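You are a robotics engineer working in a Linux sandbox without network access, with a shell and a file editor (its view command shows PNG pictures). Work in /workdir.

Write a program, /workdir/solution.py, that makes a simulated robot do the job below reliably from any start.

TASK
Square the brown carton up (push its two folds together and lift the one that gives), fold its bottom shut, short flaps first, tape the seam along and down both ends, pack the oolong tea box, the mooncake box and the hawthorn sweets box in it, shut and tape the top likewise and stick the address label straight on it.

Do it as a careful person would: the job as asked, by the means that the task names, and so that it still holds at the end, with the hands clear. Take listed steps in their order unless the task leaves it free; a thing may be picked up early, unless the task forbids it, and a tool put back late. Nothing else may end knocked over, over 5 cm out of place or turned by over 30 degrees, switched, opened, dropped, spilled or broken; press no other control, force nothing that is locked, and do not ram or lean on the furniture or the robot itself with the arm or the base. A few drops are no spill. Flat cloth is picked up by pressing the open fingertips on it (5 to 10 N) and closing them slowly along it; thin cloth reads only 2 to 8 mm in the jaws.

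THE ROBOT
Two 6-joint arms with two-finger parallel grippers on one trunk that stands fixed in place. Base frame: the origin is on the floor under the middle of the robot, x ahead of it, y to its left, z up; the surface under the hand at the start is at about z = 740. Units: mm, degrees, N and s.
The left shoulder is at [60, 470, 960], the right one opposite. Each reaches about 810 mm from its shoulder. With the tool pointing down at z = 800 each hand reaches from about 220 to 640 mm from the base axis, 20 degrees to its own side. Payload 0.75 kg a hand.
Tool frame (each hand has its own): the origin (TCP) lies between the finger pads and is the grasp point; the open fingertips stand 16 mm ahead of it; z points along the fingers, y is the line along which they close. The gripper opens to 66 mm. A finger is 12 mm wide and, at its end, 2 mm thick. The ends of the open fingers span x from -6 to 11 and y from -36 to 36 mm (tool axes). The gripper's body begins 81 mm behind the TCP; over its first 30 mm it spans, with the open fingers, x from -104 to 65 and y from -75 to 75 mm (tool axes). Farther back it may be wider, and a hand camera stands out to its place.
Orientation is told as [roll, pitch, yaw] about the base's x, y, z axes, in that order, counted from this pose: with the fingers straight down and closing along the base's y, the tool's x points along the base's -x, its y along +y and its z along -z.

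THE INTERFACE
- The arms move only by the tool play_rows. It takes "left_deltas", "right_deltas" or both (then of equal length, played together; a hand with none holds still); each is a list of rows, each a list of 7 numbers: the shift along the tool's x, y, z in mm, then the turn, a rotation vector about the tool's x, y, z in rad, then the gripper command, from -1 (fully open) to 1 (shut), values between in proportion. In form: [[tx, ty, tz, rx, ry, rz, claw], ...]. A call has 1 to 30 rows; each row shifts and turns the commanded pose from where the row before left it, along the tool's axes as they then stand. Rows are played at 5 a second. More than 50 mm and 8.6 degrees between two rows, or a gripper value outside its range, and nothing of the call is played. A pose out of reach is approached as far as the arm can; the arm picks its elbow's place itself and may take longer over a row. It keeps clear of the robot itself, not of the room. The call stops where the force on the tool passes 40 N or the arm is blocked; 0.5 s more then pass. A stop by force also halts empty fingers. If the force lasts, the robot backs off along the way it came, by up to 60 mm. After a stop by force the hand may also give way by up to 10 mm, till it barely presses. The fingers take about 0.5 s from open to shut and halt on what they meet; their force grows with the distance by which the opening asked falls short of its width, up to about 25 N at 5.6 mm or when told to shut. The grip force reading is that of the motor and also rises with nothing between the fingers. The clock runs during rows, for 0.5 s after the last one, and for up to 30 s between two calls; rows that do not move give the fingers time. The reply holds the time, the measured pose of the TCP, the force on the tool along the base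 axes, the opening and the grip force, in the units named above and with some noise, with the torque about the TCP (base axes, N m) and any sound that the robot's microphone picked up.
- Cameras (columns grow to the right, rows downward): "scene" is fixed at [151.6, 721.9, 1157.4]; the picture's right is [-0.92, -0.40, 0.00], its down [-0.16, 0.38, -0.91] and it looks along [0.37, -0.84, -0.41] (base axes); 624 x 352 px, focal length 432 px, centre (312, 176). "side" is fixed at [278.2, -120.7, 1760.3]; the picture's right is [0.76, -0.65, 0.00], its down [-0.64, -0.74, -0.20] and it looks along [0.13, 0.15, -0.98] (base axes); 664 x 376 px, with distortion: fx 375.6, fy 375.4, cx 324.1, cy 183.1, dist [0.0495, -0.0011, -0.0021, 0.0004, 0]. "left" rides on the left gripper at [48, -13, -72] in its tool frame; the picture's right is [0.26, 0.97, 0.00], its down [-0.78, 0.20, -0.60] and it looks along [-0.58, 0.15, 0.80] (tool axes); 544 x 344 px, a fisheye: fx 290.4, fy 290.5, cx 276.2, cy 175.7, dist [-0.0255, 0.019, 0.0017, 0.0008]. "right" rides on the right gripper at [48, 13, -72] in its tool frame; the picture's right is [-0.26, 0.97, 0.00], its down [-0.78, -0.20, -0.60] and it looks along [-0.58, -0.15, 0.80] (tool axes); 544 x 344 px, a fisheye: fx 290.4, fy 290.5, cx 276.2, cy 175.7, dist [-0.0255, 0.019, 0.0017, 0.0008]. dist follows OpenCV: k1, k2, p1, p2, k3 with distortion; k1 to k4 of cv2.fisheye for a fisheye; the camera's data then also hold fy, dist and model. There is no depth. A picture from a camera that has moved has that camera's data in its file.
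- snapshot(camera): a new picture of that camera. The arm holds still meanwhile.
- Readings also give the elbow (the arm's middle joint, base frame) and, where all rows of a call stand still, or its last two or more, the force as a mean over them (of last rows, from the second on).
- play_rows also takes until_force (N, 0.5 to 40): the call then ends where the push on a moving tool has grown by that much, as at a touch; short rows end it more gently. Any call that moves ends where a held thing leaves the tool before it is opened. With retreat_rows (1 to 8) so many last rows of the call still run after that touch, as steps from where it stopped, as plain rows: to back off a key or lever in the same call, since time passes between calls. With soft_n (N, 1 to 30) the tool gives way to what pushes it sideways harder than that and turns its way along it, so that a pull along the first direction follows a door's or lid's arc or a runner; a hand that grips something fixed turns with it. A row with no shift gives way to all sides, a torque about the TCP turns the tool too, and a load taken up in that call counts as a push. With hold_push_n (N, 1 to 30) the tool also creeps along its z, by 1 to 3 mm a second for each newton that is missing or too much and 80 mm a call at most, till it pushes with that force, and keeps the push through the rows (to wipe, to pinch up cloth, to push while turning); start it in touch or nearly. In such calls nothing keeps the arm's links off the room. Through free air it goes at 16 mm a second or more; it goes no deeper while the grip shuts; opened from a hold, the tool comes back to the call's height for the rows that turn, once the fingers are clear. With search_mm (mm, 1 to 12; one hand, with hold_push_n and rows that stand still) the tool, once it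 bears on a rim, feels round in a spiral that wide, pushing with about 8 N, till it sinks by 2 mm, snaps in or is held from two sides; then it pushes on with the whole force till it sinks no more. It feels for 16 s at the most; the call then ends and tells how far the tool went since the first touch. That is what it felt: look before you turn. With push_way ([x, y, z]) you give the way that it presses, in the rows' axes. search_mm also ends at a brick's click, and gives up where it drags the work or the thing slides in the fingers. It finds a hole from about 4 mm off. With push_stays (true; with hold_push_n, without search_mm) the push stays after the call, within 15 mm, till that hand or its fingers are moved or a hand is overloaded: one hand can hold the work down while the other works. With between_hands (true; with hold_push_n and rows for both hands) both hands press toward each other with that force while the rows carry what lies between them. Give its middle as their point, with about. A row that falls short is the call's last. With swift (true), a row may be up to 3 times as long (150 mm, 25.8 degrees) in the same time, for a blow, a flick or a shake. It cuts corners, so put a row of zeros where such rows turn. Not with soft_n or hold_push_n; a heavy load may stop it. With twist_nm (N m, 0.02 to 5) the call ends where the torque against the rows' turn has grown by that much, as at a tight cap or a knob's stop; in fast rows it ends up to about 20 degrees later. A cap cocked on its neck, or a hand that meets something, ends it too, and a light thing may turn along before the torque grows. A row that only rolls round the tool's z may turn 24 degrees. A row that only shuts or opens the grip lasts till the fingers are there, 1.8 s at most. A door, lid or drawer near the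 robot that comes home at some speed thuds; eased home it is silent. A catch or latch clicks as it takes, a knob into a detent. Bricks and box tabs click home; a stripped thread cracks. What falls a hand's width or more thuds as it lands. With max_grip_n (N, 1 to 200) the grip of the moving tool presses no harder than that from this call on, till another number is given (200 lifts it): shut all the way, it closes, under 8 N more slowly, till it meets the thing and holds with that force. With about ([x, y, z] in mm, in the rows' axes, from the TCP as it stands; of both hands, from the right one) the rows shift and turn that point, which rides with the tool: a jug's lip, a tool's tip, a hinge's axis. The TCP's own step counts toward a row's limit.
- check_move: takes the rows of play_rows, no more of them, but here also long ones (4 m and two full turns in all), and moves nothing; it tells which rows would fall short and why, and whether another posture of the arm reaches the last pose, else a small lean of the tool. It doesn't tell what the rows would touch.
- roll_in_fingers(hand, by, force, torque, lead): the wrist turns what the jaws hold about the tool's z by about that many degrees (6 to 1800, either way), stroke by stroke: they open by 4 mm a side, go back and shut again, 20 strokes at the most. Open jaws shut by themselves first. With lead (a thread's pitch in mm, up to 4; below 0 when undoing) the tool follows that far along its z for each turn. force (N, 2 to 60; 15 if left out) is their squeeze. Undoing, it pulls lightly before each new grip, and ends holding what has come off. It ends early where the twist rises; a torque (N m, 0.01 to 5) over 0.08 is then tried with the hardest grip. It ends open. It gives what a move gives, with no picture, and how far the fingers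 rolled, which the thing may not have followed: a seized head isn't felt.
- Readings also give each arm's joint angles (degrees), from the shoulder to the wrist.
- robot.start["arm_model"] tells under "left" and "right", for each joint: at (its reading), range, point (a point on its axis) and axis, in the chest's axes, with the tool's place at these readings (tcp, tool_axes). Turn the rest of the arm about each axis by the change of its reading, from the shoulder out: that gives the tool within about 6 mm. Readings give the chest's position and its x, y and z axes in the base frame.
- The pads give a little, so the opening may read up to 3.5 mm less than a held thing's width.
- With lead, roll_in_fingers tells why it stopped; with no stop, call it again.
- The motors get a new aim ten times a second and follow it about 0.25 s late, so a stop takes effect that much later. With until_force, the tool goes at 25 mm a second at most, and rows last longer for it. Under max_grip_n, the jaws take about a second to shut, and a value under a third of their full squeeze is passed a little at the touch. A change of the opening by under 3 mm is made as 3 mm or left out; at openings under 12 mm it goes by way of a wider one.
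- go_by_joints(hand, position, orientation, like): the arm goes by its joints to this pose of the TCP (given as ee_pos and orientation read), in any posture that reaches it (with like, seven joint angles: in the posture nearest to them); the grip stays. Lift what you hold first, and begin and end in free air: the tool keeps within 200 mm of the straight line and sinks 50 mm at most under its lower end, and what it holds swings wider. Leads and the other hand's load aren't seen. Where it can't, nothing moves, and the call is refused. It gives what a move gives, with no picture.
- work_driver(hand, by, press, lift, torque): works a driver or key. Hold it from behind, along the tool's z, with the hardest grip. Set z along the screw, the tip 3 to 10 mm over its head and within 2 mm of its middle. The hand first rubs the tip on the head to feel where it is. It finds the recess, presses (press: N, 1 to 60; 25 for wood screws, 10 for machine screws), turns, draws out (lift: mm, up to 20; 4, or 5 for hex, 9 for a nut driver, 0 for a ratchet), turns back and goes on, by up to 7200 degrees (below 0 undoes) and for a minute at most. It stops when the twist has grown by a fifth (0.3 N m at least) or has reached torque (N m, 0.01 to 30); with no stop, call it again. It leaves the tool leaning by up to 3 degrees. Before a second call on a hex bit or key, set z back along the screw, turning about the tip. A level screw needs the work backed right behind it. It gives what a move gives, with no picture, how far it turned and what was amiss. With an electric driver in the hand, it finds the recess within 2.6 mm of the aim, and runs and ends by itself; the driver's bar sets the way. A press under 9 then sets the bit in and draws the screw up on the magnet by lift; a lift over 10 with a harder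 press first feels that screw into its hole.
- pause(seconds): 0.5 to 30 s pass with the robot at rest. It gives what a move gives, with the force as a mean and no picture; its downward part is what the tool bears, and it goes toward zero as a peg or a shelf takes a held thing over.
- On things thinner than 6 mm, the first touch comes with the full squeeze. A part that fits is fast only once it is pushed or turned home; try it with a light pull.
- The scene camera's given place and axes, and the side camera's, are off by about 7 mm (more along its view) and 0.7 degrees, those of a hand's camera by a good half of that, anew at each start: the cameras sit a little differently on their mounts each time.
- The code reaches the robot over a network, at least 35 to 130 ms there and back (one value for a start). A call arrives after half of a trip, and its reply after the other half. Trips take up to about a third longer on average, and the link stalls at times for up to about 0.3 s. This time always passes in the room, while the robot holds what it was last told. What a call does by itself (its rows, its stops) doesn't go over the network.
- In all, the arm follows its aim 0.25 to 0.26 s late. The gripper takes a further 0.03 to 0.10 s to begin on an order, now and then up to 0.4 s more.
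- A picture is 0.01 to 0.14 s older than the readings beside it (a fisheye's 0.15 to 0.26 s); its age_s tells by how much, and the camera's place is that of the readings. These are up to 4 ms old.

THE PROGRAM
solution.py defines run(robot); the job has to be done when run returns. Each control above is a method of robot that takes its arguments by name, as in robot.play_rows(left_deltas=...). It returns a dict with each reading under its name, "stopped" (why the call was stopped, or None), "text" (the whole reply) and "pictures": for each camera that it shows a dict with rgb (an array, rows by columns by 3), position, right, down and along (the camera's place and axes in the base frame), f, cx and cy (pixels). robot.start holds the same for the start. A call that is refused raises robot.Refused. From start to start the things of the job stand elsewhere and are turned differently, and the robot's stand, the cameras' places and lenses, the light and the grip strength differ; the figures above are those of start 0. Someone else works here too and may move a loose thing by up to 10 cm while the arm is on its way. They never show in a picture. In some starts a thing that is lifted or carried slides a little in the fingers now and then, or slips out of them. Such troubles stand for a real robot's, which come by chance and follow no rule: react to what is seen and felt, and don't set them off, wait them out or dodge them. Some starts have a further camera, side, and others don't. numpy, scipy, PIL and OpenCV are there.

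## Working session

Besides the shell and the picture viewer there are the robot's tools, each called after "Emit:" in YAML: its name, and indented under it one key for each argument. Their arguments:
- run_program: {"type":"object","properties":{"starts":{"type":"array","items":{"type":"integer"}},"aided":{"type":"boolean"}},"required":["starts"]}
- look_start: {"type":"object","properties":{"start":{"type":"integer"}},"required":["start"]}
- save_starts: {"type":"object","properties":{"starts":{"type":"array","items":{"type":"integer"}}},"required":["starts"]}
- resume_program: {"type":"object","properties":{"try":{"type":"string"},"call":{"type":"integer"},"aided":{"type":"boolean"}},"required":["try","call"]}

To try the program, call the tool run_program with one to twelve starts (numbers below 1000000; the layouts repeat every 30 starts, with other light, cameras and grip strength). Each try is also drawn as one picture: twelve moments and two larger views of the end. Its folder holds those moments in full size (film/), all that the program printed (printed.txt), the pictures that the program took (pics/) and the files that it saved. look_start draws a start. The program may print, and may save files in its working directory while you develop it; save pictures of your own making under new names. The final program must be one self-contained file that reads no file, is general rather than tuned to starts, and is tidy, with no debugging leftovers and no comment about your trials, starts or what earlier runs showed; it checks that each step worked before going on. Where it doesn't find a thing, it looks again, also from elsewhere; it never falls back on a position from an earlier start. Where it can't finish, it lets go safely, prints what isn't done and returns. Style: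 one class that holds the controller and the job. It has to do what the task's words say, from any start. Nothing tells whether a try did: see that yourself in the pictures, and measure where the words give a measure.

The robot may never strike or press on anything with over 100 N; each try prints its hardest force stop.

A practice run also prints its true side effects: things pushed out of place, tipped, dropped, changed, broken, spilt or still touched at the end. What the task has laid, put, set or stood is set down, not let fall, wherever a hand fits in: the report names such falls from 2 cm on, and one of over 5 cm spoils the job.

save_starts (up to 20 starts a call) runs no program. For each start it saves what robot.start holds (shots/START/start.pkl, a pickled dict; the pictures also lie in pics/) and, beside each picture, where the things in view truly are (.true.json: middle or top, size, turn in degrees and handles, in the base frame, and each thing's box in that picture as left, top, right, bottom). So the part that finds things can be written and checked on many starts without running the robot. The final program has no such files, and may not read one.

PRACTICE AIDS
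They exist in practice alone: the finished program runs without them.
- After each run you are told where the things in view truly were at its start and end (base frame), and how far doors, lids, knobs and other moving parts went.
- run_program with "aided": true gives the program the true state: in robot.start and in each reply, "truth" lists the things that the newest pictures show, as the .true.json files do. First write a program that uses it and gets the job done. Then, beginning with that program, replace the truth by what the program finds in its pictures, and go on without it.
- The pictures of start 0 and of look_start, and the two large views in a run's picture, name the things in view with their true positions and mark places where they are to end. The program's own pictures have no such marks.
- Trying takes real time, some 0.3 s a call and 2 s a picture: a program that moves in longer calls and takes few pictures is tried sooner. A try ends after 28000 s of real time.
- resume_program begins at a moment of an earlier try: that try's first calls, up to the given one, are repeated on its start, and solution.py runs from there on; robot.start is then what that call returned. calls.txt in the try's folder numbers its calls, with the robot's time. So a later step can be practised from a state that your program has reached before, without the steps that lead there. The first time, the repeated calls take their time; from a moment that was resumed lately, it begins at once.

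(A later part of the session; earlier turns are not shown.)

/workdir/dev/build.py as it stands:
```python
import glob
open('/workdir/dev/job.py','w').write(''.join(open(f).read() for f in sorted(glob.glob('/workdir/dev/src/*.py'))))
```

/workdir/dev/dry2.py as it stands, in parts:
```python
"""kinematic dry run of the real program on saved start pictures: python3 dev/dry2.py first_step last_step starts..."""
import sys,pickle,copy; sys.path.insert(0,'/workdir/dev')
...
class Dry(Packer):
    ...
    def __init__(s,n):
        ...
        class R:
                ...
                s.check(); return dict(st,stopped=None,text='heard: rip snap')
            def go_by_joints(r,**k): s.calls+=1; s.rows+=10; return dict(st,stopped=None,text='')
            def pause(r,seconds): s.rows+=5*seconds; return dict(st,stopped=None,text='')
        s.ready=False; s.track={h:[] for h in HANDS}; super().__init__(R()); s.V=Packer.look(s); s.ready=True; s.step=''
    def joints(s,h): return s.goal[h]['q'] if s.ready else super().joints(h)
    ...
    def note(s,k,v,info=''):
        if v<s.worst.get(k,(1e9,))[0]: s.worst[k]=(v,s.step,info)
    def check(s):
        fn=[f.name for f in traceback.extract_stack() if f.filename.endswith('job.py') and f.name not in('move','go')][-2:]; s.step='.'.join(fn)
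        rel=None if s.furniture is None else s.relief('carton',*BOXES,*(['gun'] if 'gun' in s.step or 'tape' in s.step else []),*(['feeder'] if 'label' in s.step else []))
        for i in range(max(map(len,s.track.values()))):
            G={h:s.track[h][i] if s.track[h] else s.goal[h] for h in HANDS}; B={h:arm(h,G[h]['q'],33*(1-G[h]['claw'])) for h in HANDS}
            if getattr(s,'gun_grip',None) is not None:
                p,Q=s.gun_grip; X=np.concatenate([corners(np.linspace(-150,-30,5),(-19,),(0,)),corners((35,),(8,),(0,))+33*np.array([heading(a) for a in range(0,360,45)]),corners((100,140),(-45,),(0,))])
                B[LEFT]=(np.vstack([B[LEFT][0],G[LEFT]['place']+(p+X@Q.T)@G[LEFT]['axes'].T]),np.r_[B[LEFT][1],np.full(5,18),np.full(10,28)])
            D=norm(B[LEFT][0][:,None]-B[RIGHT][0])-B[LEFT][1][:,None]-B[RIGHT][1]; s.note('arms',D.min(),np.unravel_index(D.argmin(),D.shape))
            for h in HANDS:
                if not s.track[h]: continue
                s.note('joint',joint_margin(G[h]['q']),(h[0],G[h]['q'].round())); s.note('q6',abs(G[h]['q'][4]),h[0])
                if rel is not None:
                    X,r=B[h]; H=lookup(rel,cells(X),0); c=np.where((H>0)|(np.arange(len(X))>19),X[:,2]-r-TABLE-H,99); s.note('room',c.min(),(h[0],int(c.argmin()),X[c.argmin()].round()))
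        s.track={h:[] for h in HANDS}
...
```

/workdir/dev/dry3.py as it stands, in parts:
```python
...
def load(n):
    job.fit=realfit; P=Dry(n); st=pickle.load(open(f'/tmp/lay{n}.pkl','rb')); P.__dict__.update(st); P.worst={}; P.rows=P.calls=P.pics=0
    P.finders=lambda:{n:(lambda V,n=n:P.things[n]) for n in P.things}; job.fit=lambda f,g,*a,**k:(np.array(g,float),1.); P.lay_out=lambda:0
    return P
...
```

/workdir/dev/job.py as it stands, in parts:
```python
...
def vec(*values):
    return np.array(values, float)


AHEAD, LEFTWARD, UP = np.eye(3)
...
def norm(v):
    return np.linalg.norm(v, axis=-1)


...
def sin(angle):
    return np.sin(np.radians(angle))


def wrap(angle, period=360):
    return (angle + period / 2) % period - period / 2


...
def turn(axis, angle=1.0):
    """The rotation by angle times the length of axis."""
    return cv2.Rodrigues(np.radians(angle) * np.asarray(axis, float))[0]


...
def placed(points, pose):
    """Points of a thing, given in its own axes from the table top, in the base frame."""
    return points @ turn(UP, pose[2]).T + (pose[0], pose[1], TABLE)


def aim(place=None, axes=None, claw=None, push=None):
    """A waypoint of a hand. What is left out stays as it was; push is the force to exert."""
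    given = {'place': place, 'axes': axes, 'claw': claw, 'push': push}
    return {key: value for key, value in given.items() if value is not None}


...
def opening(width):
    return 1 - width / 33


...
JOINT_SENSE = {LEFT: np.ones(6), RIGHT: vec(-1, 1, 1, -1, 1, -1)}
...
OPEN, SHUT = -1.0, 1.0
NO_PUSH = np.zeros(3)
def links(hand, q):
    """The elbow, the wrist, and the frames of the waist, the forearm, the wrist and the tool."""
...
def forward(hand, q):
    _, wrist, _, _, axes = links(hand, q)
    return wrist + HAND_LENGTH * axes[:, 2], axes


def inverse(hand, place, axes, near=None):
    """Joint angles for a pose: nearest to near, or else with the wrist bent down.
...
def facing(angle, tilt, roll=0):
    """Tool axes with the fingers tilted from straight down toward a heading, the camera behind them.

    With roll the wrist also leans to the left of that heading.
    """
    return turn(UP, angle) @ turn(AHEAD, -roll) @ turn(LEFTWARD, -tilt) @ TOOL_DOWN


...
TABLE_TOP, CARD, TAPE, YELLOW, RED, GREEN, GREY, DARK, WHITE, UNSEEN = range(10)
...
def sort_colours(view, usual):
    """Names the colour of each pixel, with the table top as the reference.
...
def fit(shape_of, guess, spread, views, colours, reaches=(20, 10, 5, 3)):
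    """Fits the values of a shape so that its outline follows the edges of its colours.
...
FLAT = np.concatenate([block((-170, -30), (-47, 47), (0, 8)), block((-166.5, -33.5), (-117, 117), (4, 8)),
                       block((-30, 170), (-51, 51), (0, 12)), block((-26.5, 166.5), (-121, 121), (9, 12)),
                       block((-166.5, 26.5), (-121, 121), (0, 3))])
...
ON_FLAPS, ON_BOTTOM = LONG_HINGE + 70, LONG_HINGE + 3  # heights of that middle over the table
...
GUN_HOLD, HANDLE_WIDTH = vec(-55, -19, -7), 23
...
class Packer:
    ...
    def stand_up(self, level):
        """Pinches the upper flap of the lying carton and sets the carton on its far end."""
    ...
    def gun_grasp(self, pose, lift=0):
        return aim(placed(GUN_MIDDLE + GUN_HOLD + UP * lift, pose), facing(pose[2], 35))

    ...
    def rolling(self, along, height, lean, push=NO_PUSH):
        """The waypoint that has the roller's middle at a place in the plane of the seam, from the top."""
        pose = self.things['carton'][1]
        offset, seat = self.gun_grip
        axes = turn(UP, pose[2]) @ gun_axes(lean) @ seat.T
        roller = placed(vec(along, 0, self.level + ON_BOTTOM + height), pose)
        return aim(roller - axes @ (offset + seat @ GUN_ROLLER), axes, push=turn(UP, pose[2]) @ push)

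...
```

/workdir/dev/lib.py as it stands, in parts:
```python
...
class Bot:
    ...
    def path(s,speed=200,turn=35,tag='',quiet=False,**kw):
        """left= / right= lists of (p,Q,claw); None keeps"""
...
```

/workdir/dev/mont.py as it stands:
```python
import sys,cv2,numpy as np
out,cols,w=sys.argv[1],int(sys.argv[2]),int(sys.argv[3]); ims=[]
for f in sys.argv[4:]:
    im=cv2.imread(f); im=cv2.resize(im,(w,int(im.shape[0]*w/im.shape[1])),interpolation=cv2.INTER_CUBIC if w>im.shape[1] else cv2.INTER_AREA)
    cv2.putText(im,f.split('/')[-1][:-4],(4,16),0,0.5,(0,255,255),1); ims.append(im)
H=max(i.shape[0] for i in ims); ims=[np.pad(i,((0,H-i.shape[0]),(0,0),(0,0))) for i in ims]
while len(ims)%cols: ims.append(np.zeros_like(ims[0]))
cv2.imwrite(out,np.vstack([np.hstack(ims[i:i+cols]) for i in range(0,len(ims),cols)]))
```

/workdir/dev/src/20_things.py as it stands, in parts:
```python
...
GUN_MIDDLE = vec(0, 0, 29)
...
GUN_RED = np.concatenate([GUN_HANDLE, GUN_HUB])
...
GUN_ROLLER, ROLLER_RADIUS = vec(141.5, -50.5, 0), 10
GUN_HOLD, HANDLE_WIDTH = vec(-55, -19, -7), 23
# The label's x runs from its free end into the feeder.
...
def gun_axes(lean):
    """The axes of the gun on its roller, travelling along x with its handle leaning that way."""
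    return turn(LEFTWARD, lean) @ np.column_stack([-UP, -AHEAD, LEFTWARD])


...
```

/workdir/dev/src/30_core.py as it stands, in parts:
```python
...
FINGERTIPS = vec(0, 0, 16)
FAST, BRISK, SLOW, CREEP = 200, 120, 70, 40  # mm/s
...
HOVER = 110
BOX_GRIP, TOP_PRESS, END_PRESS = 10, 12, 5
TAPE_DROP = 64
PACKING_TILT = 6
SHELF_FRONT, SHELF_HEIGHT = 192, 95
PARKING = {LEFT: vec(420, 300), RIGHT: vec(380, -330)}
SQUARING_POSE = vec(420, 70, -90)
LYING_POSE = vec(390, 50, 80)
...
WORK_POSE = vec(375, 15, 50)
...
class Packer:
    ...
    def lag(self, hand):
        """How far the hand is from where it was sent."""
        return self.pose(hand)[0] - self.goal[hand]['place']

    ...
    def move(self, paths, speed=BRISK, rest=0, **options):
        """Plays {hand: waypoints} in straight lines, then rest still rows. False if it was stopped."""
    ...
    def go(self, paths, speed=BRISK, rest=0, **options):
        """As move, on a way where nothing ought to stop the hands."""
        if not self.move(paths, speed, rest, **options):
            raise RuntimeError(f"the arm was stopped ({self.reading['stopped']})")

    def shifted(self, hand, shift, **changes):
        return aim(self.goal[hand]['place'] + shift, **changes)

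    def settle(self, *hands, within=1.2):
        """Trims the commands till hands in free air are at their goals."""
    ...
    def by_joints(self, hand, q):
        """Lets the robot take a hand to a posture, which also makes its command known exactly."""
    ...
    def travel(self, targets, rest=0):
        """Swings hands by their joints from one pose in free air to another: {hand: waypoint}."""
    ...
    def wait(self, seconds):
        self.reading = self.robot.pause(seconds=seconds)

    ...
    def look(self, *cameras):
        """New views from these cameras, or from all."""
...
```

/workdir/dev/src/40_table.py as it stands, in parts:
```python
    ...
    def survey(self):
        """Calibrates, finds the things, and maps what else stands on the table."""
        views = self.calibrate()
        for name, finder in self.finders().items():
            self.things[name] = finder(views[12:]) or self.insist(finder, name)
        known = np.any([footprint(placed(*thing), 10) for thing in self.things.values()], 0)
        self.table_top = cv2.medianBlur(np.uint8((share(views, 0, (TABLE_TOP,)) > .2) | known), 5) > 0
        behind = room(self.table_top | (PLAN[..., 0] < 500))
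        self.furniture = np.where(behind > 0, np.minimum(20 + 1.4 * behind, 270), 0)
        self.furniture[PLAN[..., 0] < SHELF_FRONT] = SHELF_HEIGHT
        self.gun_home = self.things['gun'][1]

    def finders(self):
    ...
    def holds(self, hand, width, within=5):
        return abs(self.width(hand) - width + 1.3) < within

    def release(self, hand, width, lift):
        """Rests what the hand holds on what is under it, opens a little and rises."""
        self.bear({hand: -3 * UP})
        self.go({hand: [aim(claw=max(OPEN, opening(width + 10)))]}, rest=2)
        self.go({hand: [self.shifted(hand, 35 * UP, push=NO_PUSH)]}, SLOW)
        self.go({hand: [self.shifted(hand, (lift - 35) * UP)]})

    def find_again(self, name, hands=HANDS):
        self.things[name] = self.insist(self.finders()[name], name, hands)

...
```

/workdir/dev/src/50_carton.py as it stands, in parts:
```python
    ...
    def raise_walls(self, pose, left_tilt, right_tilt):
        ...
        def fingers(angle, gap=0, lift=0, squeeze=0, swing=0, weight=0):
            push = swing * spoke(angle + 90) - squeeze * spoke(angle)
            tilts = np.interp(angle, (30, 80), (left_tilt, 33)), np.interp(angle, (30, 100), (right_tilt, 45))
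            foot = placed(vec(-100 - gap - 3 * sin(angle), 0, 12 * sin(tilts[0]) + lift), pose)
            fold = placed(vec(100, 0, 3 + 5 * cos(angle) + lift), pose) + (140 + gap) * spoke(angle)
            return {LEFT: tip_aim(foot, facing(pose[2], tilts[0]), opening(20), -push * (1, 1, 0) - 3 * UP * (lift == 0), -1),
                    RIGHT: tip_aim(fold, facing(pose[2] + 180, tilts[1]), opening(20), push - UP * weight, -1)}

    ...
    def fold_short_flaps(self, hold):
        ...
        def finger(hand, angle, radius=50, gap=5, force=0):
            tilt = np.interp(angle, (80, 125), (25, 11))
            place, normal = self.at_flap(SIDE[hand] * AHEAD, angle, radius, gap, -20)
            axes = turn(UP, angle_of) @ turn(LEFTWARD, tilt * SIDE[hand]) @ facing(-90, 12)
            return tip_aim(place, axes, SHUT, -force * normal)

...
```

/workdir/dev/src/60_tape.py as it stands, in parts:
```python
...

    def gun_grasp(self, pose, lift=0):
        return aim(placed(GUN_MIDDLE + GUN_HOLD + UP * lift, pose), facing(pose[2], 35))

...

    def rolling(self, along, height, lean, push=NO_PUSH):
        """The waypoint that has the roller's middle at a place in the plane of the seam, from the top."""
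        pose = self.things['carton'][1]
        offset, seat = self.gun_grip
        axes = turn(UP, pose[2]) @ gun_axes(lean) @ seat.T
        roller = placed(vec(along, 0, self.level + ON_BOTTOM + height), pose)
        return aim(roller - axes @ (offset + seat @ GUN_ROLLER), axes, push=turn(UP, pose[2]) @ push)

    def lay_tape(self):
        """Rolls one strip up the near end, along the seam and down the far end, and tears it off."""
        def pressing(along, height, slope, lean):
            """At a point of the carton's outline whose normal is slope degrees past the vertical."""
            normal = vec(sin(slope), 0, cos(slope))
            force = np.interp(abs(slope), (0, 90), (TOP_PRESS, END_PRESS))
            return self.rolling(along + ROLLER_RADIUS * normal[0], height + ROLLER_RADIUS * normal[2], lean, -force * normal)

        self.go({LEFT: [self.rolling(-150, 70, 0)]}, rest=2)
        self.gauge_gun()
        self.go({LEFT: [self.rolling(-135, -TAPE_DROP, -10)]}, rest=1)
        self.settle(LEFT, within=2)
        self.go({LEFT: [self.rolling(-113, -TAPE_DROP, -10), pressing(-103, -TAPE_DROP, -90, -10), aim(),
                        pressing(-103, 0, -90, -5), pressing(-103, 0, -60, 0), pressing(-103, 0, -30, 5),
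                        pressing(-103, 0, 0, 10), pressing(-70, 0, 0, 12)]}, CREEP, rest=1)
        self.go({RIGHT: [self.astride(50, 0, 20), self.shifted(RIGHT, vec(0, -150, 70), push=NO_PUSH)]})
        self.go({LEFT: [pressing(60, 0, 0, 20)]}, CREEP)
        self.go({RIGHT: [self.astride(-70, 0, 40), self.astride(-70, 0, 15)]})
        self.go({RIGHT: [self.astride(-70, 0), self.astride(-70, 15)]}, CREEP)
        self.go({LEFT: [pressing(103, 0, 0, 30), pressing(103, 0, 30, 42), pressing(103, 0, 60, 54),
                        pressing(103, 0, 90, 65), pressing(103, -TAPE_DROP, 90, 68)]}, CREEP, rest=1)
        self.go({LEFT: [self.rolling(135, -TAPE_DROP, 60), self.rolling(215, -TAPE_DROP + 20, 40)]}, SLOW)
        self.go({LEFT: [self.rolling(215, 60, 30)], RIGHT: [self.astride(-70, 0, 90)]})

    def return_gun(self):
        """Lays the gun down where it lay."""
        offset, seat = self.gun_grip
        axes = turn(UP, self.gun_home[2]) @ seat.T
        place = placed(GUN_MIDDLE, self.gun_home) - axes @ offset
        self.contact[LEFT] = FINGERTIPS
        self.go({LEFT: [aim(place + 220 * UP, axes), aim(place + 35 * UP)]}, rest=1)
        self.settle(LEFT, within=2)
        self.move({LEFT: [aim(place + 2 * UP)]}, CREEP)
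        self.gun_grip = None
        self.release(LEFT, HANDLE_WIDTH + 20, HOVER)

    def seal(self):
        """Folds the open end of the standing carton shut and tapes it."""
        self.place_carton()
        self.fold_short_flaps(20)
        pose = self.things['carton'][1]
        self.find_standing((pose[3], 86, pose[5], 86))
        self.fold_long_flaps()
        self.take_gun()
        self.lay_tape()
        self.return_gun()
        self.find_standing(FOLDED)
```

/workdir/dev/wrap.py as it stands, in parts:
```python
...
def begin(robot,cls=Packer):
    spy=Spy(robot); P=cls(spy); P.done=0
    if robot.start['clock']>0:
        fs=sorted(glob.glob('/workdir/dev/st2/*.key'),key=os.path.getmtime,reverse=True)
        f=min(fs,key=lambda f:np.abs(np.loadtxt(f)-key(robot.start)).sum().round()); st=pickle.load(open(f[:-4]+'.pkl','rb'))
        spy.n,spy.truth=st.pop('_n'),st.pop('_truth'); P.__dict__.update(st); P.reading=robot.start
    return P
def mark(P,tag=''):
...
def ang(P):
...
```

```bash
cd /workdir; python3 - <<'E'
def sub(f,a,b,n=1):
    s=open(f).read(); assert a in s,(f,a); open(f,'w').write(s.replace(a,b,n))
F='dev/src/50_carton.py'
sub(F,"(left_tilt, 33)","(left_tilt, 28)")
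sub(F,"12 * sin(tilts[0]) + lift)","12 * sin(tilts[0]) + angle / 15 + lift)")
sub(F,"np.interp(angle, (80, 125), (25, 11))","np.interp(angle, (95, 140), (25, 13))")
sub('dev/src/30_core.py',"SQUARING_POSE = vec(420, 70, -90)","SQUARING_POSE = vec(420, 45, -90)")
E
python3 dev/build.py; cat > /tmp/t3.py <<'E'
import sys; sys.path.insert(0,'/workdir/dev')
from dry3 import *
P=load(7); P.things['carton']=(FLAT,WORK_POSE); A=facing(0,35).T; P.gun_grip=(-A@GUN_HOLD,A)
for P.level in (ON_FLAPS,ON_BOTTOM):
  q=None
  for w in [(-150,70,0),(-135,-64,-10),(-113,0,-5),(-103,10,10),(0,10,15),(103,10,30),(113,0,65),(113,-64,68),(215,-44,40),(215,60,30)]:
    a=P.rolling(*w); q=inverse(LEFT,a['place'],a['axes'],q); print(w,a['place'],q)
for g in (vec(436,356,12),vec(400,450,30),vec(500,400,-5)):
  for l in (0,260): a=P.gun_grasp(g,l); print(inverse(LEFT,a['place'],a['axes']))
E
python3 /tmp/t3.py
```

```text
(-150, 70, 0) [ 263.7 -128.5 1181.5] [  81.    38.3   24.4  -34.1   73.4 -142.6]
(-135, -64, -10) [ 251.7 -142.8 1039. ] [  84.2   36.3   56.5  -50.    57.  -124.2]
(-113, 0, -5) [ 276.5 -113.2 1108. ] [  80.1   28.    57.   -42.4   57.1 -131.2]
(-103, 10, 10) [ 316.1  -66.  1124. ] [  71.    15.8   73.3  -30.2   41.9 -130.3]
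(0, 10, 15) [ 393.5   26.2 1123. ] [  54.3    5.7   87.9   -6.6   30.3 -153.9]
(103, 10, 30) [ 492.2  143.8 1110.9] [  27.3    5.7   92.4   49.9   37.  -205.5]
(113, 0, 65) [ 558.9  223.3 1026.6] [   8.    23.9   92.8   88.1   61.1 -223.9]
(113, -64, 68) [562.5 227.6 953.8] [   7.1   32.5   95.3   94.8   63.4 -234.6]
(215, -44, 40) [ 584.2  253.5 1041.8] [   7.    20.9   86.4   70.    53.5 -227.2]
(215, 60, 30) [ 564.2  229.6 1160.9] [  12.4   13.1   72.8   49.7   56.3 -206. ]
(-150, 70, 0) [ 263.7 -128.5 1114.5] [  81.    30.    52.4  -39.6   57.5 -129.5]
(-135, -64, -10) [ 251.7 -142.8  972. ] [  84.2   38.6   65.2  -56.5   50.3 -113.1]
(-113, 0, -5) [ 276.5 -113.2 1041. ] [  80.1   28.4   69.2  -49.3   48.3 -119.8]
(-103, 10, 10) [ 316.1  -66.  1057. ] [  71.    17.1   84.3  -39.7   31.7 -118.5]
(0, 10, 15) [ 393.5   26.2 1056. ] [  54.3    7.9   98.   -10.8   18.1 -149.4]
(103, 10, 30) [ 492.2  143.8 1043.9] [  27.3    8.8  101.5   65.4   30.4 -224.1]
(113, 0, 65) [558.9 223.3 959.6] [   8.    30.6   96.2   93.7   61.3 -235.4]
(113, -64, 68) [562.5 227.6 886.8] [   7.1   41.    95.4   99.    64.5 -244.1]
(215, -44, 40) [584.2 253.5 974.8] [   7.    25.8   92.2   78.1   50.5 -240.3]
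(215, 60, 30) [ 564.2  229.6 1093.9] [  12.4   13.6   84.9   57.5   48.7 -218.8]
[  38.1   23.8  137.5 -101.2   26.7  146.9]
[ 38.1 -14.6 119.9 -32.5  55.1  64.4]
[ 30.9  21.4 145.  -98.8  30.5 156.1]
[ 30.9 -21.5 126.1 -34.7  61.6  74.1]
[  15.4   24.4  136.  -158.    16.1  167.3]
[ 15.4 -13.2 118.6  -9.2  40.4  15.6]
```

```bash
cd /workdir; cat > /tmp/t4.py <<'E'
import sys; sys.path.insert(0,'/workdir/dev')
from dry3 import *
G=np.array([pickle.load(open(f'/tmp/lay{n}.pkl','rb'))['things']['gun'][1] for n in range(30)]); G[:,2]=wrap(G[:,2]); print(G[np.argsort(G[:,0])].round().astype(int).tolist())
E
python3 /tmp/t4.py; python3 dev/mont.py v/m.png 2 664 shots/8/pics/000_side.png shots/27/pics/000_side.png shots/3/pics/000_side.png shots/10/pics/000_side.png 2>&1 | tail -1
```

```text
[[404, 420, 24], [424, 420, 14], [424, 400, 12], [428, 340, 6], [432, 364, 12], [436, 484, 6], [437, 385, 15], [444, 434, 10], [448, 480, 24], [448, 400, 9], [452, 312, -6], [460, 460, 24], [465, 389, 13], [467, 468, 27], [468, 444, 0], [468, 460, -6], [472, 464, -6], [476, 460, -6], [488, 468, 0], [490, 383, -4], [494, 434, 10], [500, 468, -30], [516, 424, 24], [532, 432, 6], [544, 434, 10], [544, 424, 18], [556, 372, 18], [560, 360, -12], [564, 396, -12], [585, 451, -3]]
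```

View /workdir/v/m.png

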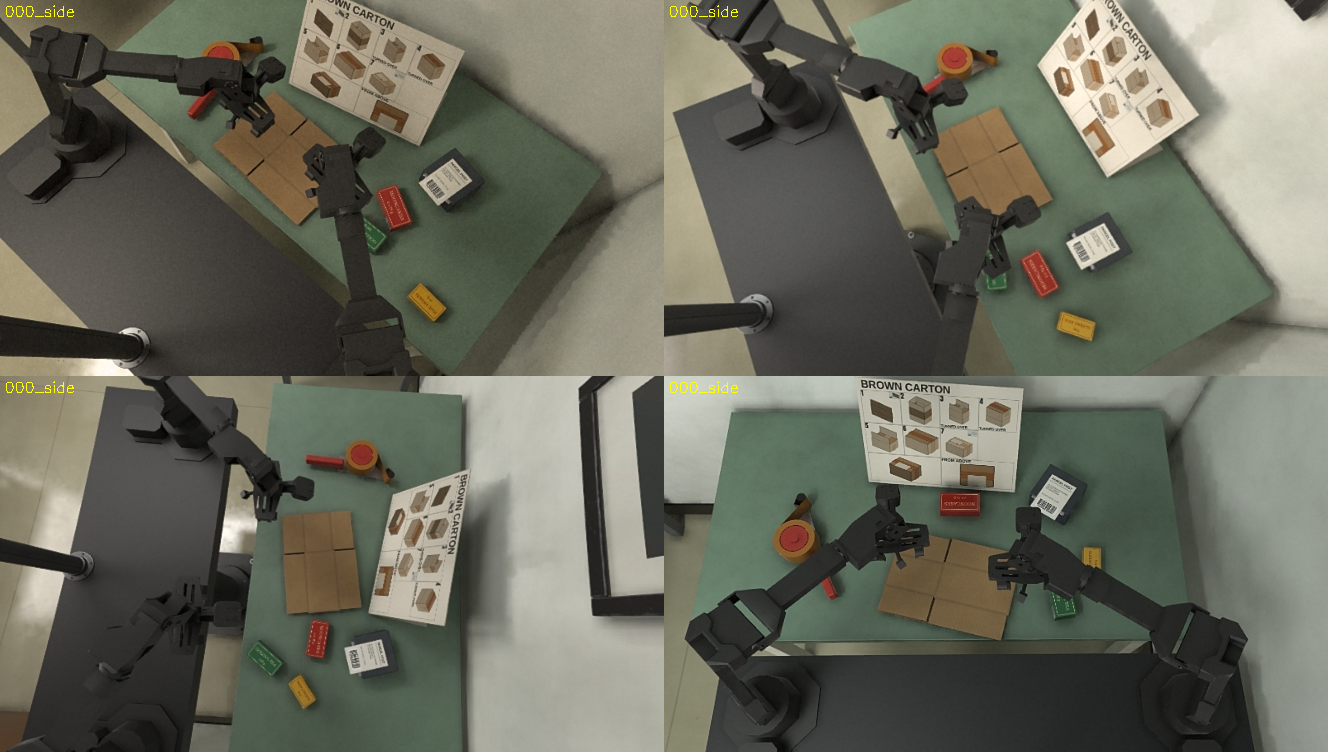

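```bash
cd /workdir; cat > /tmp/t3.py <<'E'
import sys; sys.path.insert(0,'/workdir/dev')
from dry3 import *
P=load(7); HOLD=vec(-50,-19,-7)
for tilt in (0,12):
  A=facing(180,tilt).T; P.gun_grip=(-A@HOLD,A); print('tilt',tilt)
  P.things['carton']=(FLAT,WORK_POSE)
  for P.level in (ON_FLAPS,ON_BOTTOM):
    q=vec(80,30,60,50,-50,0)
    for w in [(-150,70,0),(-135,-64,-10),(-103,10,10),(0,10,15),(103,10,30),(113,-64,68),(215,-44,40)]:
      a=P.rolling(*w); q=inverse(LEFT,a['place'],a['axes'],q); print('  ',w,links(LEFT,q)[1].round(),q.round())
  P.things['carton']=(FLAT,vec(420,200,85)); P.level=ON_FLAPS; a=P.rolling(0,40,10); print('  show',inverse(LEFT,a['place'],a['axes'],vec(30,0,90,-50,-40,0)).round())
  for g in (vec(404,420,24),vec(452,312,-6),vec(585,451,-3),vec(556,372,18),vec(500,468,-30)):
    print('  ',[inverse(LEFT,placed(GUN_MIDDLE+HOLD+UP*l,g),facing(g[2]+180,tilt)).round() for l in (0,260)])
E
python3 /tmp/t3.py
```

```text
tilt 0
   (-150, 70, 0) [ 110.    0. 1176.] [ 84.  24.  73.  83. -44. -80.]
   (-135, -64, -10) [  99.  -14. 1034.] [ 85.  35.  83.  65. -52. -64.]
   (-103, 10, 10) [ 162.   62. 1119.] [ 76.  16.  95.  63. -41. -46.]
   (0, 10, 15) [ 239.  154. 1118.] [ 60.   7. 110.  40. -33. -20.]
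   (103, 10, 30) [ 337.  270. 1107.] [ 36.   4. 116.  -9. -30.  37.]
   (113, -64, 68) [406. 353. 952.] [ 19.  28. 117. -25. -58.  82.]
   (215, -44, 40) [ 429.  380. 1038.] [ 14.  18. 112. -38. -46.  68.]
   (-150, 70, 0) [ 110.    0. 1110.] [ 84.  26.  82.  72. -47. -65.]
   (-135, -64, -10) [ 99. -14. 967.] [ 85.  41.  85.  60. -56. -54.]
   (-103, 10, 10) [ 162.   62. 1052.] [ 76.  22. 101.  53. -47. -32.]
   (0, 10, 15) [ 239.  154. 1051.] [ 60.  14. 115.  31. -43.  -9.]
   (103, 10, 30) [ 337.  270. 1040.] [ 36.  12. 121.  -6. -42.  35.]
   (113, -64, 68) [406. 353. 885.] [ 19.  39. 115. -23. -66.  78.]
   (215, -44, 40) [429. 380. 971.] [ 14.  27. 114. -33. -55.  60.]
  show [ 56.  -7. 119.  73. -55. -52.]
   [array([  16.,   21.,  128.,   -0.,   31., -140.]), array([  16.,   -7.,  106.,   -0.,   82., -140.])]
   [array([  27.,   28.,  113.,   -0.,   39., -159.]), array([  27.,    4.,   92.,   -0.,   84., -159.])]
   [array([   4.,   41.,   88.,   -0.,   51., -179.]), array([   4.,   24.,   64.,   -0.,   92., -179.])]
   [array([  16.,   40.,   89.,   -0.,   51., -146.]), array([  16.,   23.,   65.,   -0.,   92., -146.])]
   [array([ -1.,  29., 112.,  -0.,  39., 149.]), array([ -1.,   6.,  90.,  -0.,  84., 149.])]
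tilt 12
   (-150, 70, 0) [ 114.   -3. 1135.] [ 84.  26.  78.  61. -50. -61.]
   (-135, -64, -10) [107. -11. 993.] [ 84.  38.  85.  49. -61. -50.]
   (-103, 10, 10) [ 161.   54. 1078.] [ 76.  21.  97.  48. -54. -32.]
   (0, 10, 15) [ 236.  143. 1078.] [ 62.  12. 111.  32. -51. -12.]
   (103, 10, 30) [ 327.  252. 1071.] [ 39.   8. 118.   7. -47.  25.]
   (113, -64, 68) [385. 320. 936.] [ 25.  30. 119.  -5. -63.  71.]
   (215, -44, 40) [ 415.  356. 1006.] [ 18.  21. 115. -17. -56.  53.]
   (-150, 70, 0) [ 114.   -3. 1068.] [ 84.  30.  84.  55. -56. -50.]
   (-135, -64, -10) [107. -11. 926.] [ 84.  46.  85.  46. -66. -44.]
   (-103, 10, 10) [ 161.   54. 1011.] [ 76.  28. 100.  44. -62. -23.]
   (0, 10, 15) [ 236.  143. 1011.] [ 62.  20. 115.  28. -61.  -5.]
   (103, 10, 30) [ 327.  252. 1004.] [ 39.  17. 121.   6. -59.  26.]
   (113, -64, 68) [385. 320. 869.] [ 25.  41. 116.  -4. -72.  70.]
   (215, -44, 40) [415. 356. 939.] [ 18.  31. 115. -16. -66.  49.]
  show [ 56.  -1. 122.  59. -67. -39.]
   [array([  12.,   25.,  120.,   10.,   44., -152.]), array([  12.,   -1.,   99.,    7.,   91., -145.])]
   [array([  25.,   34.,  103.,    5.,   54., -164.]), array([  25.,   12.,   82.,    4.,   97., -161.])]
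   [array([   4.,   48.,   74.,    0.,   70., -179.]), array([   4.,   35.,   46.,    0.,  111., -179.])]
   [array([  14.,   46.,   77.,    7.,   67., -152.]), array([  14.,   32.,   51.,    7.,  107., -147.])]
   [array([  2.,  34., 103.,  -7.,  54., 157.]), array([  2.,  13.,  82.,  -6.,  96., 152.])]
```

```bash
cd /workdir; python3 - <<'E'
def sub(f,a,b,n=1):
    s=open(f).read(); assert a in s,(f,a); open(f,'w').write(s.replace(a,b,n))
sub('dev/src/20_things.py',"vec(-55, -19, -7), 23","vec(-52, -19, -7), 23")
F='dev/src/60_tape.py'
s=open(F).read()
i=s.index('    def gun_grasp('); j=s.index('    def lay_tape(')
s=s[:i]+'''    def wrist_room(self, pose):
        """The heading next to the gun's at which the left wrist can roll to its handle."""
        for veer in 0, 4, -4, 8, -8, 12:
            grasp = self.gun_grasp(pose + (0, 0, veer))
            if abs(inverse(LEFT, grasp['place'], grasp['axes'])[5]) < 170:
                break
        return pose[2] + veer

    def gun_grasp(self, pose, lift=0, ahead=0):
        return aim(placed(GUN_MIDDLE + GUN_HOLD + (ahead, 0, lift), pose), facing(pose[2] + 180, 0))

    def take_gun(self):
        """Takes the gun by its handle with the left hand and lifts it."""
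        def above(pose, *offsets):
            return {**self.gun_grasp(pose, *offsets), 'axes': facing(self.wrist_room(pose) + 180, 0)}

        for _ in range(5):
            self.find_again('gun', (LEFT,))
            pose = self.things['gun'][1]
            self.travel({LEFT: {**above(pose, 130), 'claw': opening(50)}}, rest=2)
            seen, support = fit(lambda v: placed(GUN_RED + GUN_MIDDLE, v), pose, (3, 10, 4), self.look(LEFT), (RED,))
            if support < .5 or norm(seen - pose) > 15:
                continue
            self.gun_home = seen if self.gun_home is None else self.gun_home
            shift = above(seen)['place'] - above(pose)['place']
            self.go({LEFT: [self.shifted(LEFT, shift - 85 * UP)]}, rest=1)
            self.settle(LEFT)
            if self.move({LEFT: [self.shifted(LEFT, -45 * UP)]}, CREEP, rest=1) and self.lag(LEFT)[2] < 6:
                self.settle(LEFT)
                self.move({LEFT: [aim(claw=SHUT)]}, rest=5, max_grip_n=200)
                if self.holds(LEFT, HANDLE_WIDTH, 7) and self.move({LEFT: [self.shifted(LEFT, 240 * UP)]}):
                    seat = facing(180, 0).T
                    self.gun_grip = -seat @ GUN_HOLD, seat
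                    return
            self.move({LEFT: [aim(claw=opening(50)), aim(), above(seen, HOVER)]}, SLOW)
        raise RuntimeError('the tape gun cannot be taken')

    def gun_aim(self, roller, axes, push=None):
        """The waypoint that has the gun's roller at a place and the gun along these axes."""
        offset, seat = self.gun_grip
        return aim(roller - axes @ seat.T @ (offset + seat @ GUN_ROLLER), axes @ seat.T, push=push)

    def gauge_gun(self):
        """Shows the gun to the fixed cameras and measures how it sits in the hand."""
        show = self.gun_aim(vec(420, 230, 930), turn(UP, 85) @ gun_axes(5))
        self.by_joints(LEFT, inverse(LEFT, show['place'], show['axes'], WRIST_UP))
        self.wait(.5)
        place, axes = self.pose(LEFT)
        offset, seat = self.gun_grip

        def seated(values):
            turned = seat @ turn(values[3:])
            return offset + seat @ values[:3] + (seat - turned) @ GUN_HOLD, turned

        def shape_of(values):
            middle, turned = seated(values)
            return place + (middle + GUN_RED @ turned.T) @ axes.T

        values, support = fit(shape_of, np.zeros(6), (4, 1, 2, 1, 6, 1), self.look(*self.fixed_cameras), (RED,))
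        self.gun_grip = seated(values)
        self.contact[LEFT] = self.gun_grip[0] + self.gun_grip[1] @ GUN_ROLLER
        return support > .4

    def rolling(self, along, height, lean, push=NO_PUSH):
        """The waypoint that has the roller's middle at a place in the plane of the seam, from the top."""
        pose = self.things['carton'][1]
        axes = turn(UP, pose[2])
        return self.gun_aim(placed(vec(along, 0, self.level + ON_BOTTOM + height), pose), axes @ gun_axes(lean), axes @ push)

'''+s[j:]
s=s.replace('''        self.go({LEFT: [self.rolling(-150, 70, 0)]}, rest=2)
        self.gauge_gun()
        self.go({LEFT: [self.rolling(-135, -TAPE_DROP, -10)]}, rest=1)
''','''        self.gauge_gun()
        self.go({LEFT: [self.rolling(0, 45, 0, 130), self.rolling(-135, 45, -5, 50), self.rolling(-135, 20, -10),
                        self.rolling(-135, -TAPE_DROP, -10)]}, rest=1)
''').replace("def rolling(self, along, height, lean, push=NO_PUSH):","def rolling(self, along, height, lean, aside=0, push=NO_PUSH):").replace("vec(along, 0, self.level + ON_BOTTOM + height), pose), axes @ gun","vec(along, aside, self.level + ON_BOTTOM + height), pose), axes @ gun").replace("lean, -force * normal)","lean, 0, -force * normal)")
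s=s.replace("pressing(-103, 0, -60, 0), pressing(-103, 0, -30, 5),","pressing(-103, 0, -60, -3), pressing(-103, 0, -30, 0),").replace("pressing(-103, 0, 0, 10), pressing(-70, 0, 0, 12)","pressing(-103, 0, 0, 0), pressing(-70, 0, 0, 0)").replace("pressing(60, 0, 0, 20)","pressing(60, 0, 0, 5)").replace("pressing(103, 0, 0, 30), pressing(103, 0, 30, 42), pressing(103, 0, 60, 54),","pressing(103, 0, 0, 10), pressing(103, 0, 30, 30), pressing(103, 0, 60, 50),")
i=s.index('    def return_gun('); j=s.index('    def seal(')
s=s[:i]+'''    def return_gun(self):
        """Lays the gun down where it lay."""
        pose = vec(*self.gun_home[:2], self.wrist_room(self.gun_home))
        lying = self.gun_aim(placed(GUN_MIDDLE + GUN_ROLLER, pose), turn(UP, pose[2]))
        self.contact[LEFT] = FINGERTIPS
        self.travel({LEFT: {**lying, 'place': lying['place'] + 240 * UP}})
        self.go({LEFT: [self.shifted(LEFT, -205 * UP)]}, rest=1)
        self.settle(LEFT, within=2)
        self.move({LEFT: [self.shifted(LEFT, -33 * UP)]}, CREEP)
        self.gun_grip = None
        self.release(LEFT, HANDLE_WIDTH + 16, HOVER)

'''+s[j:]
open(F,'w').write(s)
sub('dev/src/30_core.py',"TAPE_DROP = 64\n","TAPE_DROP = 64\nWRIST_UP = vec(50, 0, 110, 50, -50, -40)\n")
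sub('dev/src/40_table.py',"        self.gun_home = self.things['gun'][1]\n","")
sub('dev/dry2.py',"            def go_by_joints(r,**k): s.calls+=1; s.rows+=10; return","            def go_by_joints(r,**k):\n                h=k['hand']; s.track[h]=[dict(s.goal[h],**aim(*forward(h,q)),q=q) for q in np.linspace(s.goal[h]['q'],np.delete(k['like'],2)*JOINT_SENSE[h],12)]; w=s.worst.get('q6',(99,'','')); s.check(); s.worst['q6']=w\n                s.calls+=1; s.rows+=10; return")
sub('dev/dry2.py',"s.note('arms',D.min(),np.unravel_index(D.argmin(),D.shape))","s.note('arms',D.min(),tuple(map(int,np.unravel_index(D.argmin(),D.shape))))")
E
python3 dev/build.py; python3 dev/dry2.py | cut -c1-200 | awk '/FAIL|</{print; next} {n++} END{print n,"fine"}'; python3 dev/dry3.py 7
```

```text
 1 moves 2 slides 2 end [420.  50. -90.] t=118 calls 54 pics 48 arms 34 joint 1 <slide.drag ('r', array([-54.,  69.,  41.,   0.,  25., -54.]))> q6 25 room 34
17 moves 2 slides 1 end [420.  50. -90.] t=99 calls 46 pics 40 arms 33 joint 14 q6 15 room 8 <shift_box.take_box ('r', 14, array([ 535., -172.,  823.]))>
28 fine
7 square t=43 calls 11 pics 4 arms 98 joint 28 q6 34 room 7 <square.raise_walls ('l', 46, array([393., 328., 805.]))>
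7 stand t=63 calls 20 pics 8 arms 227 joint 29 q6 12 room 17
7 place t=77 calls 28 pics 12 arms 133 joint 29 q6 69 room 99
7 short t=111 calls 33 pics 12 arms 21 joint 20 q6 48 room 99
7 look t=116 calls 34 pics 16 arms 50 joint 35 q6 64 room 99
7 long t=130 calls 41 pics 16 arms 4 <fold_long_flaps (60, 62)> joint 8 q6 15 room 99
7 gun t=146 calls 47 pics 21 arms 78 joint 30 q6 35 room 37
7 tape t=186 calls 58 pics 23 arms -10 <lay_tape (116, 38)> joint 30 q6 28 room 84
7 return t=198 calls 66 pics 23 arms 215 joint 30 q6 35 room -50 <release.bear ('l', 0, array([379., 335., 748.]))>
7 look t=202 calls 67 pics 27 arms 297 joint 36 q6 48 room 99
7 turn t=241 calls 83 pics 35 arms 193 joint 9 q6 14 room 7 <turn_over.stand_up ('l', 21, array([180., 125., 842.]))>
7 place t=256 calls 91 pics 39 arms 159 joint 39 q6 65 room 99
7 spread t=274 calls 96 pics 43 arms 42 joint 34 q6 32 room 99
7 seal t=402 calls 135 pics 58 arms -10 <seal.lay_tape (116, 38)> joint 12 q6 9 room -50 <release.bear ('l', 0, array([379., 335., 748.]))>
```

```bash
cd /workdir; sed -i 's/pressing(-70, 0, 0, 0)/pressing(-88, 0, 0, 0)/' dev/src/60_tape.py; python3 dev/build.py; python3 dev/dry3.py 7 | grep tape
cat >> dev/wrap.py <<'E'
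def trace(P,moves=True,fits=True):
    """prints after each move and fit"""
    real=job.fit; mv=P.move
    def f(*a,**k):
        r=real(*a,**k)
        if len(r[0])<10: print('    fit',sys._getframe(1).f_code.co_qualname.split('.')[1],r[0],'%.2f'%r[1])
        else: print('    calib %.2f'%r[1])
        return r
    if fits: job.fit=f
    def m(paths,*a,**k):
        r=mv(paths,*a,**k); fr=sys._getframe(1)
        while fr.f_code.co_name in('go','settle','bear','travel'): name=fr.f_code.co_name; fr=fr.f_back
        if P.verbose and (P.verbose is True or fr.f_code.co_name in P.verbose): show(P,'%s:%d'%(fr.f_code.co_name[:12],fr.f_lineno),list(paths)); P.extra()
        return r
    P.move=m; P.verbose=moves; P.extra=lambda:ang(P)
    lk=P.look
    def look(*c):
        V=lk(*c); P.__dict__.setdefault('_n_looks',0); pickle.dump([{k:v for k,v in w.items() if k not in('light',)} for w in V],open('views%03d.pkl'%P.robot.n,'wb')); return V
    P.look=look
def loadviews(f):
    V=pickle.load(open(f,'rb'))
    for v in V: sort_colours(v,None)
    return V
def steps(P,*S):
    for name,f in S:
        try: f()
        except Exception as e: print('FAIL',name,repr(e),[x.lineno for x in traceback.extract_tb(sys.exc_info()[2])][1:]); return False
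        mark(P,name); ang(P)
    return True
E
cat > solution.py <<'E'
import sys; sys.path.insert(0,'/workdir/dev')
from wrap import *
def run(robot):
    P=begin(robot); trace(P,('drag','raise_walls','stand_up','place_carton'))
    steps(P,('survey',P.survey),('lay',P.lay_out),('square',P.square),('stand',lambda:P.stand_up(ON_FLAPS)),('place',P.place_carton))
E
```

```text
7 tape t=186 calls 58 pics 23 arms 4 <lay_tape (114, 39)> joint 30 q6 28 room 84
7 seal t=402 calls 135 pics 58 arms 4 <seal.lay_tape (114, 39)> joint 12 q6 9 room -50 <release.bear ('l', 0, array([379., 335., 748.]))>
```

Emit:
run_program:
  starts: [7]
  aided: true

```text
start 7: the program ran to its end; ended at 168 s after 122 calls; force stops 1, the hardest at 46 N; side effects: pc gun is still touched; picture: runs/048_start7/film.png
truly, at the start (base frame, mm): brown carton middle [420.0, 109.0, 742.0], turned -88.0 degrees; oolong tea box middle [336.0, -268.0, 760.0], turned 60.0 degrees; brown carton inside top [375.0, 107.0, 813.0], turned -88.0 degrees; mooncake box middle [459.0, -354.0, 758.0], turned 76.0 degrees; hawthorn sweets box middle [320.0, -436.0, 756.0], turned -87.0 degrees; address label middle [651.0, -282.0, 815.0], turned -79.0 degrees; brown carton left bottom flap middle [336.0, 135.0, 748.0], turned to 0.0 degrees (shut 90.0, open 0.0); brown carton front bottom flap middle [334.0, 105.0, 742.0], turned to 0.0 degrees (shut 90.0, open 0.0); brown carton left wall middle [419.0, 139.0, 748.0], turned to 2.0 degrees (shut 90.0, open 0.0); brown carton back bottom flap middle [339.0, -35.0, 751.0], turned to 0.0 degrees (shut 90.0, open 0.0); brown carton back wall middle [426.0, -31.0, 751.0], turned to 178.0 degrees (shut 90.0, open 0.0); brown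 carton right bottom flap middle [345.0, -65.0, 744.0], turned to -0.0 degrees (shut 90.0, open 0.0); brown carton left top flap middle [501.0, 142.0, 748.0], turned to 0.0 degrees (shut 90.0, open 0.0); brown carton front top flap middle [506.0, 112.0, 742.0], turned to 0.0 degrees (shut 90.0, open 0.0); brown carton right wall middle [427.0, -62.0, 744.0], turned to 2.0 degrees (shut 90.0, open 0.0); brown carton back top flap middle [512.0, -28.0, 751.0], turned to 0.0 degrees (shut 90.0, open 0.0)
truly, at the end (base frame, mm): brown carton middle [420.0, 203.0, 742.0], turned -86.0 degrees; oolong tea box middle [294.0, -269.0, 760.0], turned 119.0 degrees; brown carton inside top [376.0, 199.0, 813.0], turned -86.0 degrees; mooncake box middle [459.0, -354.0, 758.0], turned 76.0 degrees; hawthorn sweets box middle [320.0, -436.0, 756.0], turned -87.0 degrees; address label middle [651.0, -282.0, 815.0], turned -79.0 degrees; red tape gun middle [447.0, 351.0, 769.0], turned 13.0 degrees; brown carton left wall middle [416.0, 254.0, 794.0], turned to 44.1 degrees (shut 90.0, open 0.0); brown carton left top flap middle [499.0, 260.0, 794.0], turned to -0.0 degrees (shut 90.0, open 0.0); brown carton right wall middle [431.0, 51.0, 791.0], turned to 44.1 degrees (shut 90.0, open 0.0); brown carton left bottom flap middle [334.0, 247.0, 793.0], turned to 1.4 degrees (shut 90.0, open 0.0); brown carton back wall middle [428.0, 102.0, 843.0], turned to 135.9 degrees (shut 90.0, open 0.0); brown carton right bottom flap middle [349.0, 45.0, 791.0], turned to -0.0 degrees (shut 90.0, open 0.0); brown carton right top flap middle [514.0, 58.0, 791.0], turned to 0.0 degrees (shut 90.0, open 0.0); brown carton back bottom flap middle [342.0, 96.0, 843.0], turned to 0.0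 degrees (shut 90.0, open 0.0); brown carton back top flap middle [514.0, 109.0, 843.0], turned to 0.0 degrees (shut 90.0, open 0.0)
truly, parts that move: brown carton left bottom flap turns from 90 (shut) to 0 (open) degrees: 0 at the start, 0 to 1.4 on the way, 1.4 at the end; brown carton front bottom flap turns from 90 (shut) to 0 (open) degrees: 0 at the start, 0 to 0.4 on the way, 0.4 at the end; brown carton left wall turns from 90 (shut) to 0 (open) degrees: 2 at the start, 2 to 104.1 on the way, 44.1 at the end; brown carton back bottom flap turns from 90 (shut) to 0 (open) degrees: 0 at the start, 0 to 0 on the way, 0 at the end; brown carton back wall turns from 90 (shut) to 0 (open) degrees: 178 at the start, 75.9 to 178 on the way, 135.9 at the end; brown carton right bottom flap turns from 90 (shut) to 0 (open) degrees: -0 at the start, -0 to -0 on the way, -0 at the end; brown carton left top flap turns from 90 (shut) to 0 (open) degrees: 0 at the start, 0 to 0 on the way, -0 at the end; brown carton front top flap turns from 90 (shut) to 0 (open) degrees: 0 at the start, 0 to 0.1 on the way, 0.1 at the end
-162 771 lag 1 0 0 F -3 -2 2 w 19.2
      T [420.0, 109.0, 742.0] -88.0 0 kb=0 kt=0 kw=178 fb=0 ft=0 lb=0 lt=0 lw=2 rb=0 rt=0 rw=2
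  #107 raise_walls:1106 l 413 211 757 lag -2 -5 -0 F -4 25 4 w 20.2 || r 430 -145 758 lag 1 4 1 F -3 -28 7 w 19.2
      T [421.0, 108.0, 742.0] -88.0 0 kb=0 kt=0 kw=178 fb=0 ft=0 lb=0 lt=0 lw=2 rb=0 rt=0 rw=2
  #108 raise_walls:1108 l 413 212 757 lag -2 -5 -2 F -1 21 -2 w 20.2 || r 428 -133 812 lag -1 5 3 F -1 -21 4 w 19.2
      T [421.0, 107.0, 742.0] -88.0 0 kb=0 kt=0 kw=155 fb=0 ft=0 lb=0 lt=0 lw=24 rb=0 rt=0 rw=24
  #109 raise_walls:1109 l 415 230 757 lag -1 8 -7 F 4 12 -4 w 20.2 || r 423 24 891 lag 1 -1 6 F -10 -16 16 w 19.8
      T [423.0, 107.0, 742.0] -88.0 0 kb=0 kt=0 kw=75 fb=0 ft=0 lb=0 lt=0 lw=104 rb=0 rt=0 rw=104
  #110 raise_walls:1110 l 416 204 923 lag 0 -1 -1 F -3 2 -1 w 20.2
      T [419.0, 203.0, 742.0] -87.0 0 kb=0 kt=0 kw=117 fb=0 ft=0 lb=0 lt=0 lw=62 rb=0 rt=0 rw=62
  #111 raise_walls:1112 l 411 206 887 lag -4 1 -12 F 1 -1 4 w 20.2
      T [419.0, 206.0, 742.0] -87.0 0 kb=0 kt=0 kw=118 fb=0 ft=0 lb=0 lt=0 lw=61 rb=0 rt=0 rw=61
  #112 raise_walls:1113 r 429 -94 981 lag 2 1 -4 F 5 3 0 w 19.2
      T [419.0, 206.0, 742.0] -87.0 0 kb=0 kt=0 kw=134 fb=0 ft=0 lb=0 lt=0 lw=45 rb=0 rt=0 rw=45
  #113 raise_walls:1114 l 407 274 849 lag -7 4 -13 F 0 -1 2 w 20.2
      T [419.0, 206.0, 742.0] -87.0 0 kb=0 kt=0 kw=134 fb=0 ft=0 lb=0 lt=0 lw=45 rb=0 rt=0 rw=45
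  #115 raise_walls:1116 l 419 175 979 lag 2 -1 -4 F -1 -0 -4 w 20.2
      T [419.0, 206.0, 742.0] -87.0 0 kb=0 kt=0 kw=134 fb=0 ft=0 lb=0 lt=0 lw=45 rb=0 rt=0 rw=45
    fit find_carton [424.  111.8 -85.9 105.6] 0.34
    fit find_carton [418.4 203.9 -87.   46. ] 0.87
  #121 raise_walls:1103 l 409 331 860 lag -3 1 0 F 1 -0 2 w 20.2 || r 429 -17 967 lag -1 0 0 F -5 -4 -1 w 33.0
      T [419.0, 206.0, 742.0] -87.0 0 kb=0 kt=0 kw=134 fb=0 ft=0 lb=0 lt=0 lw=45 rb=0 rt=0 rw=45
   !!#122 ['stopped in row 5 (left hand): the force on the tool passed its limit at 46 N (the readings are from after the stop); the commanded pose is now the measured one']
  #122 raise_walls:1104 l 423 327 803 lag 0 0 0 F 0 -1 6 w 20.2 || r 429 -16 886 lag 0 0 0 F -0 1 -1 w 20.2
      T [420.0, 203.0, 742.0] -86.0 0 kb=0 kt=0 kw=135 fb=0 ft=0 lb=1 lt=0 lw=44 rb=0 rt=0 rw=44
FAIL square RuntimeError('the arm was stopped (stopped in row 5 (left hand): the force on the tool passed its limit at 46 N (the readings are from after the stop); the commanded pose is now the measured one)') [1070, 1104, 605]
```

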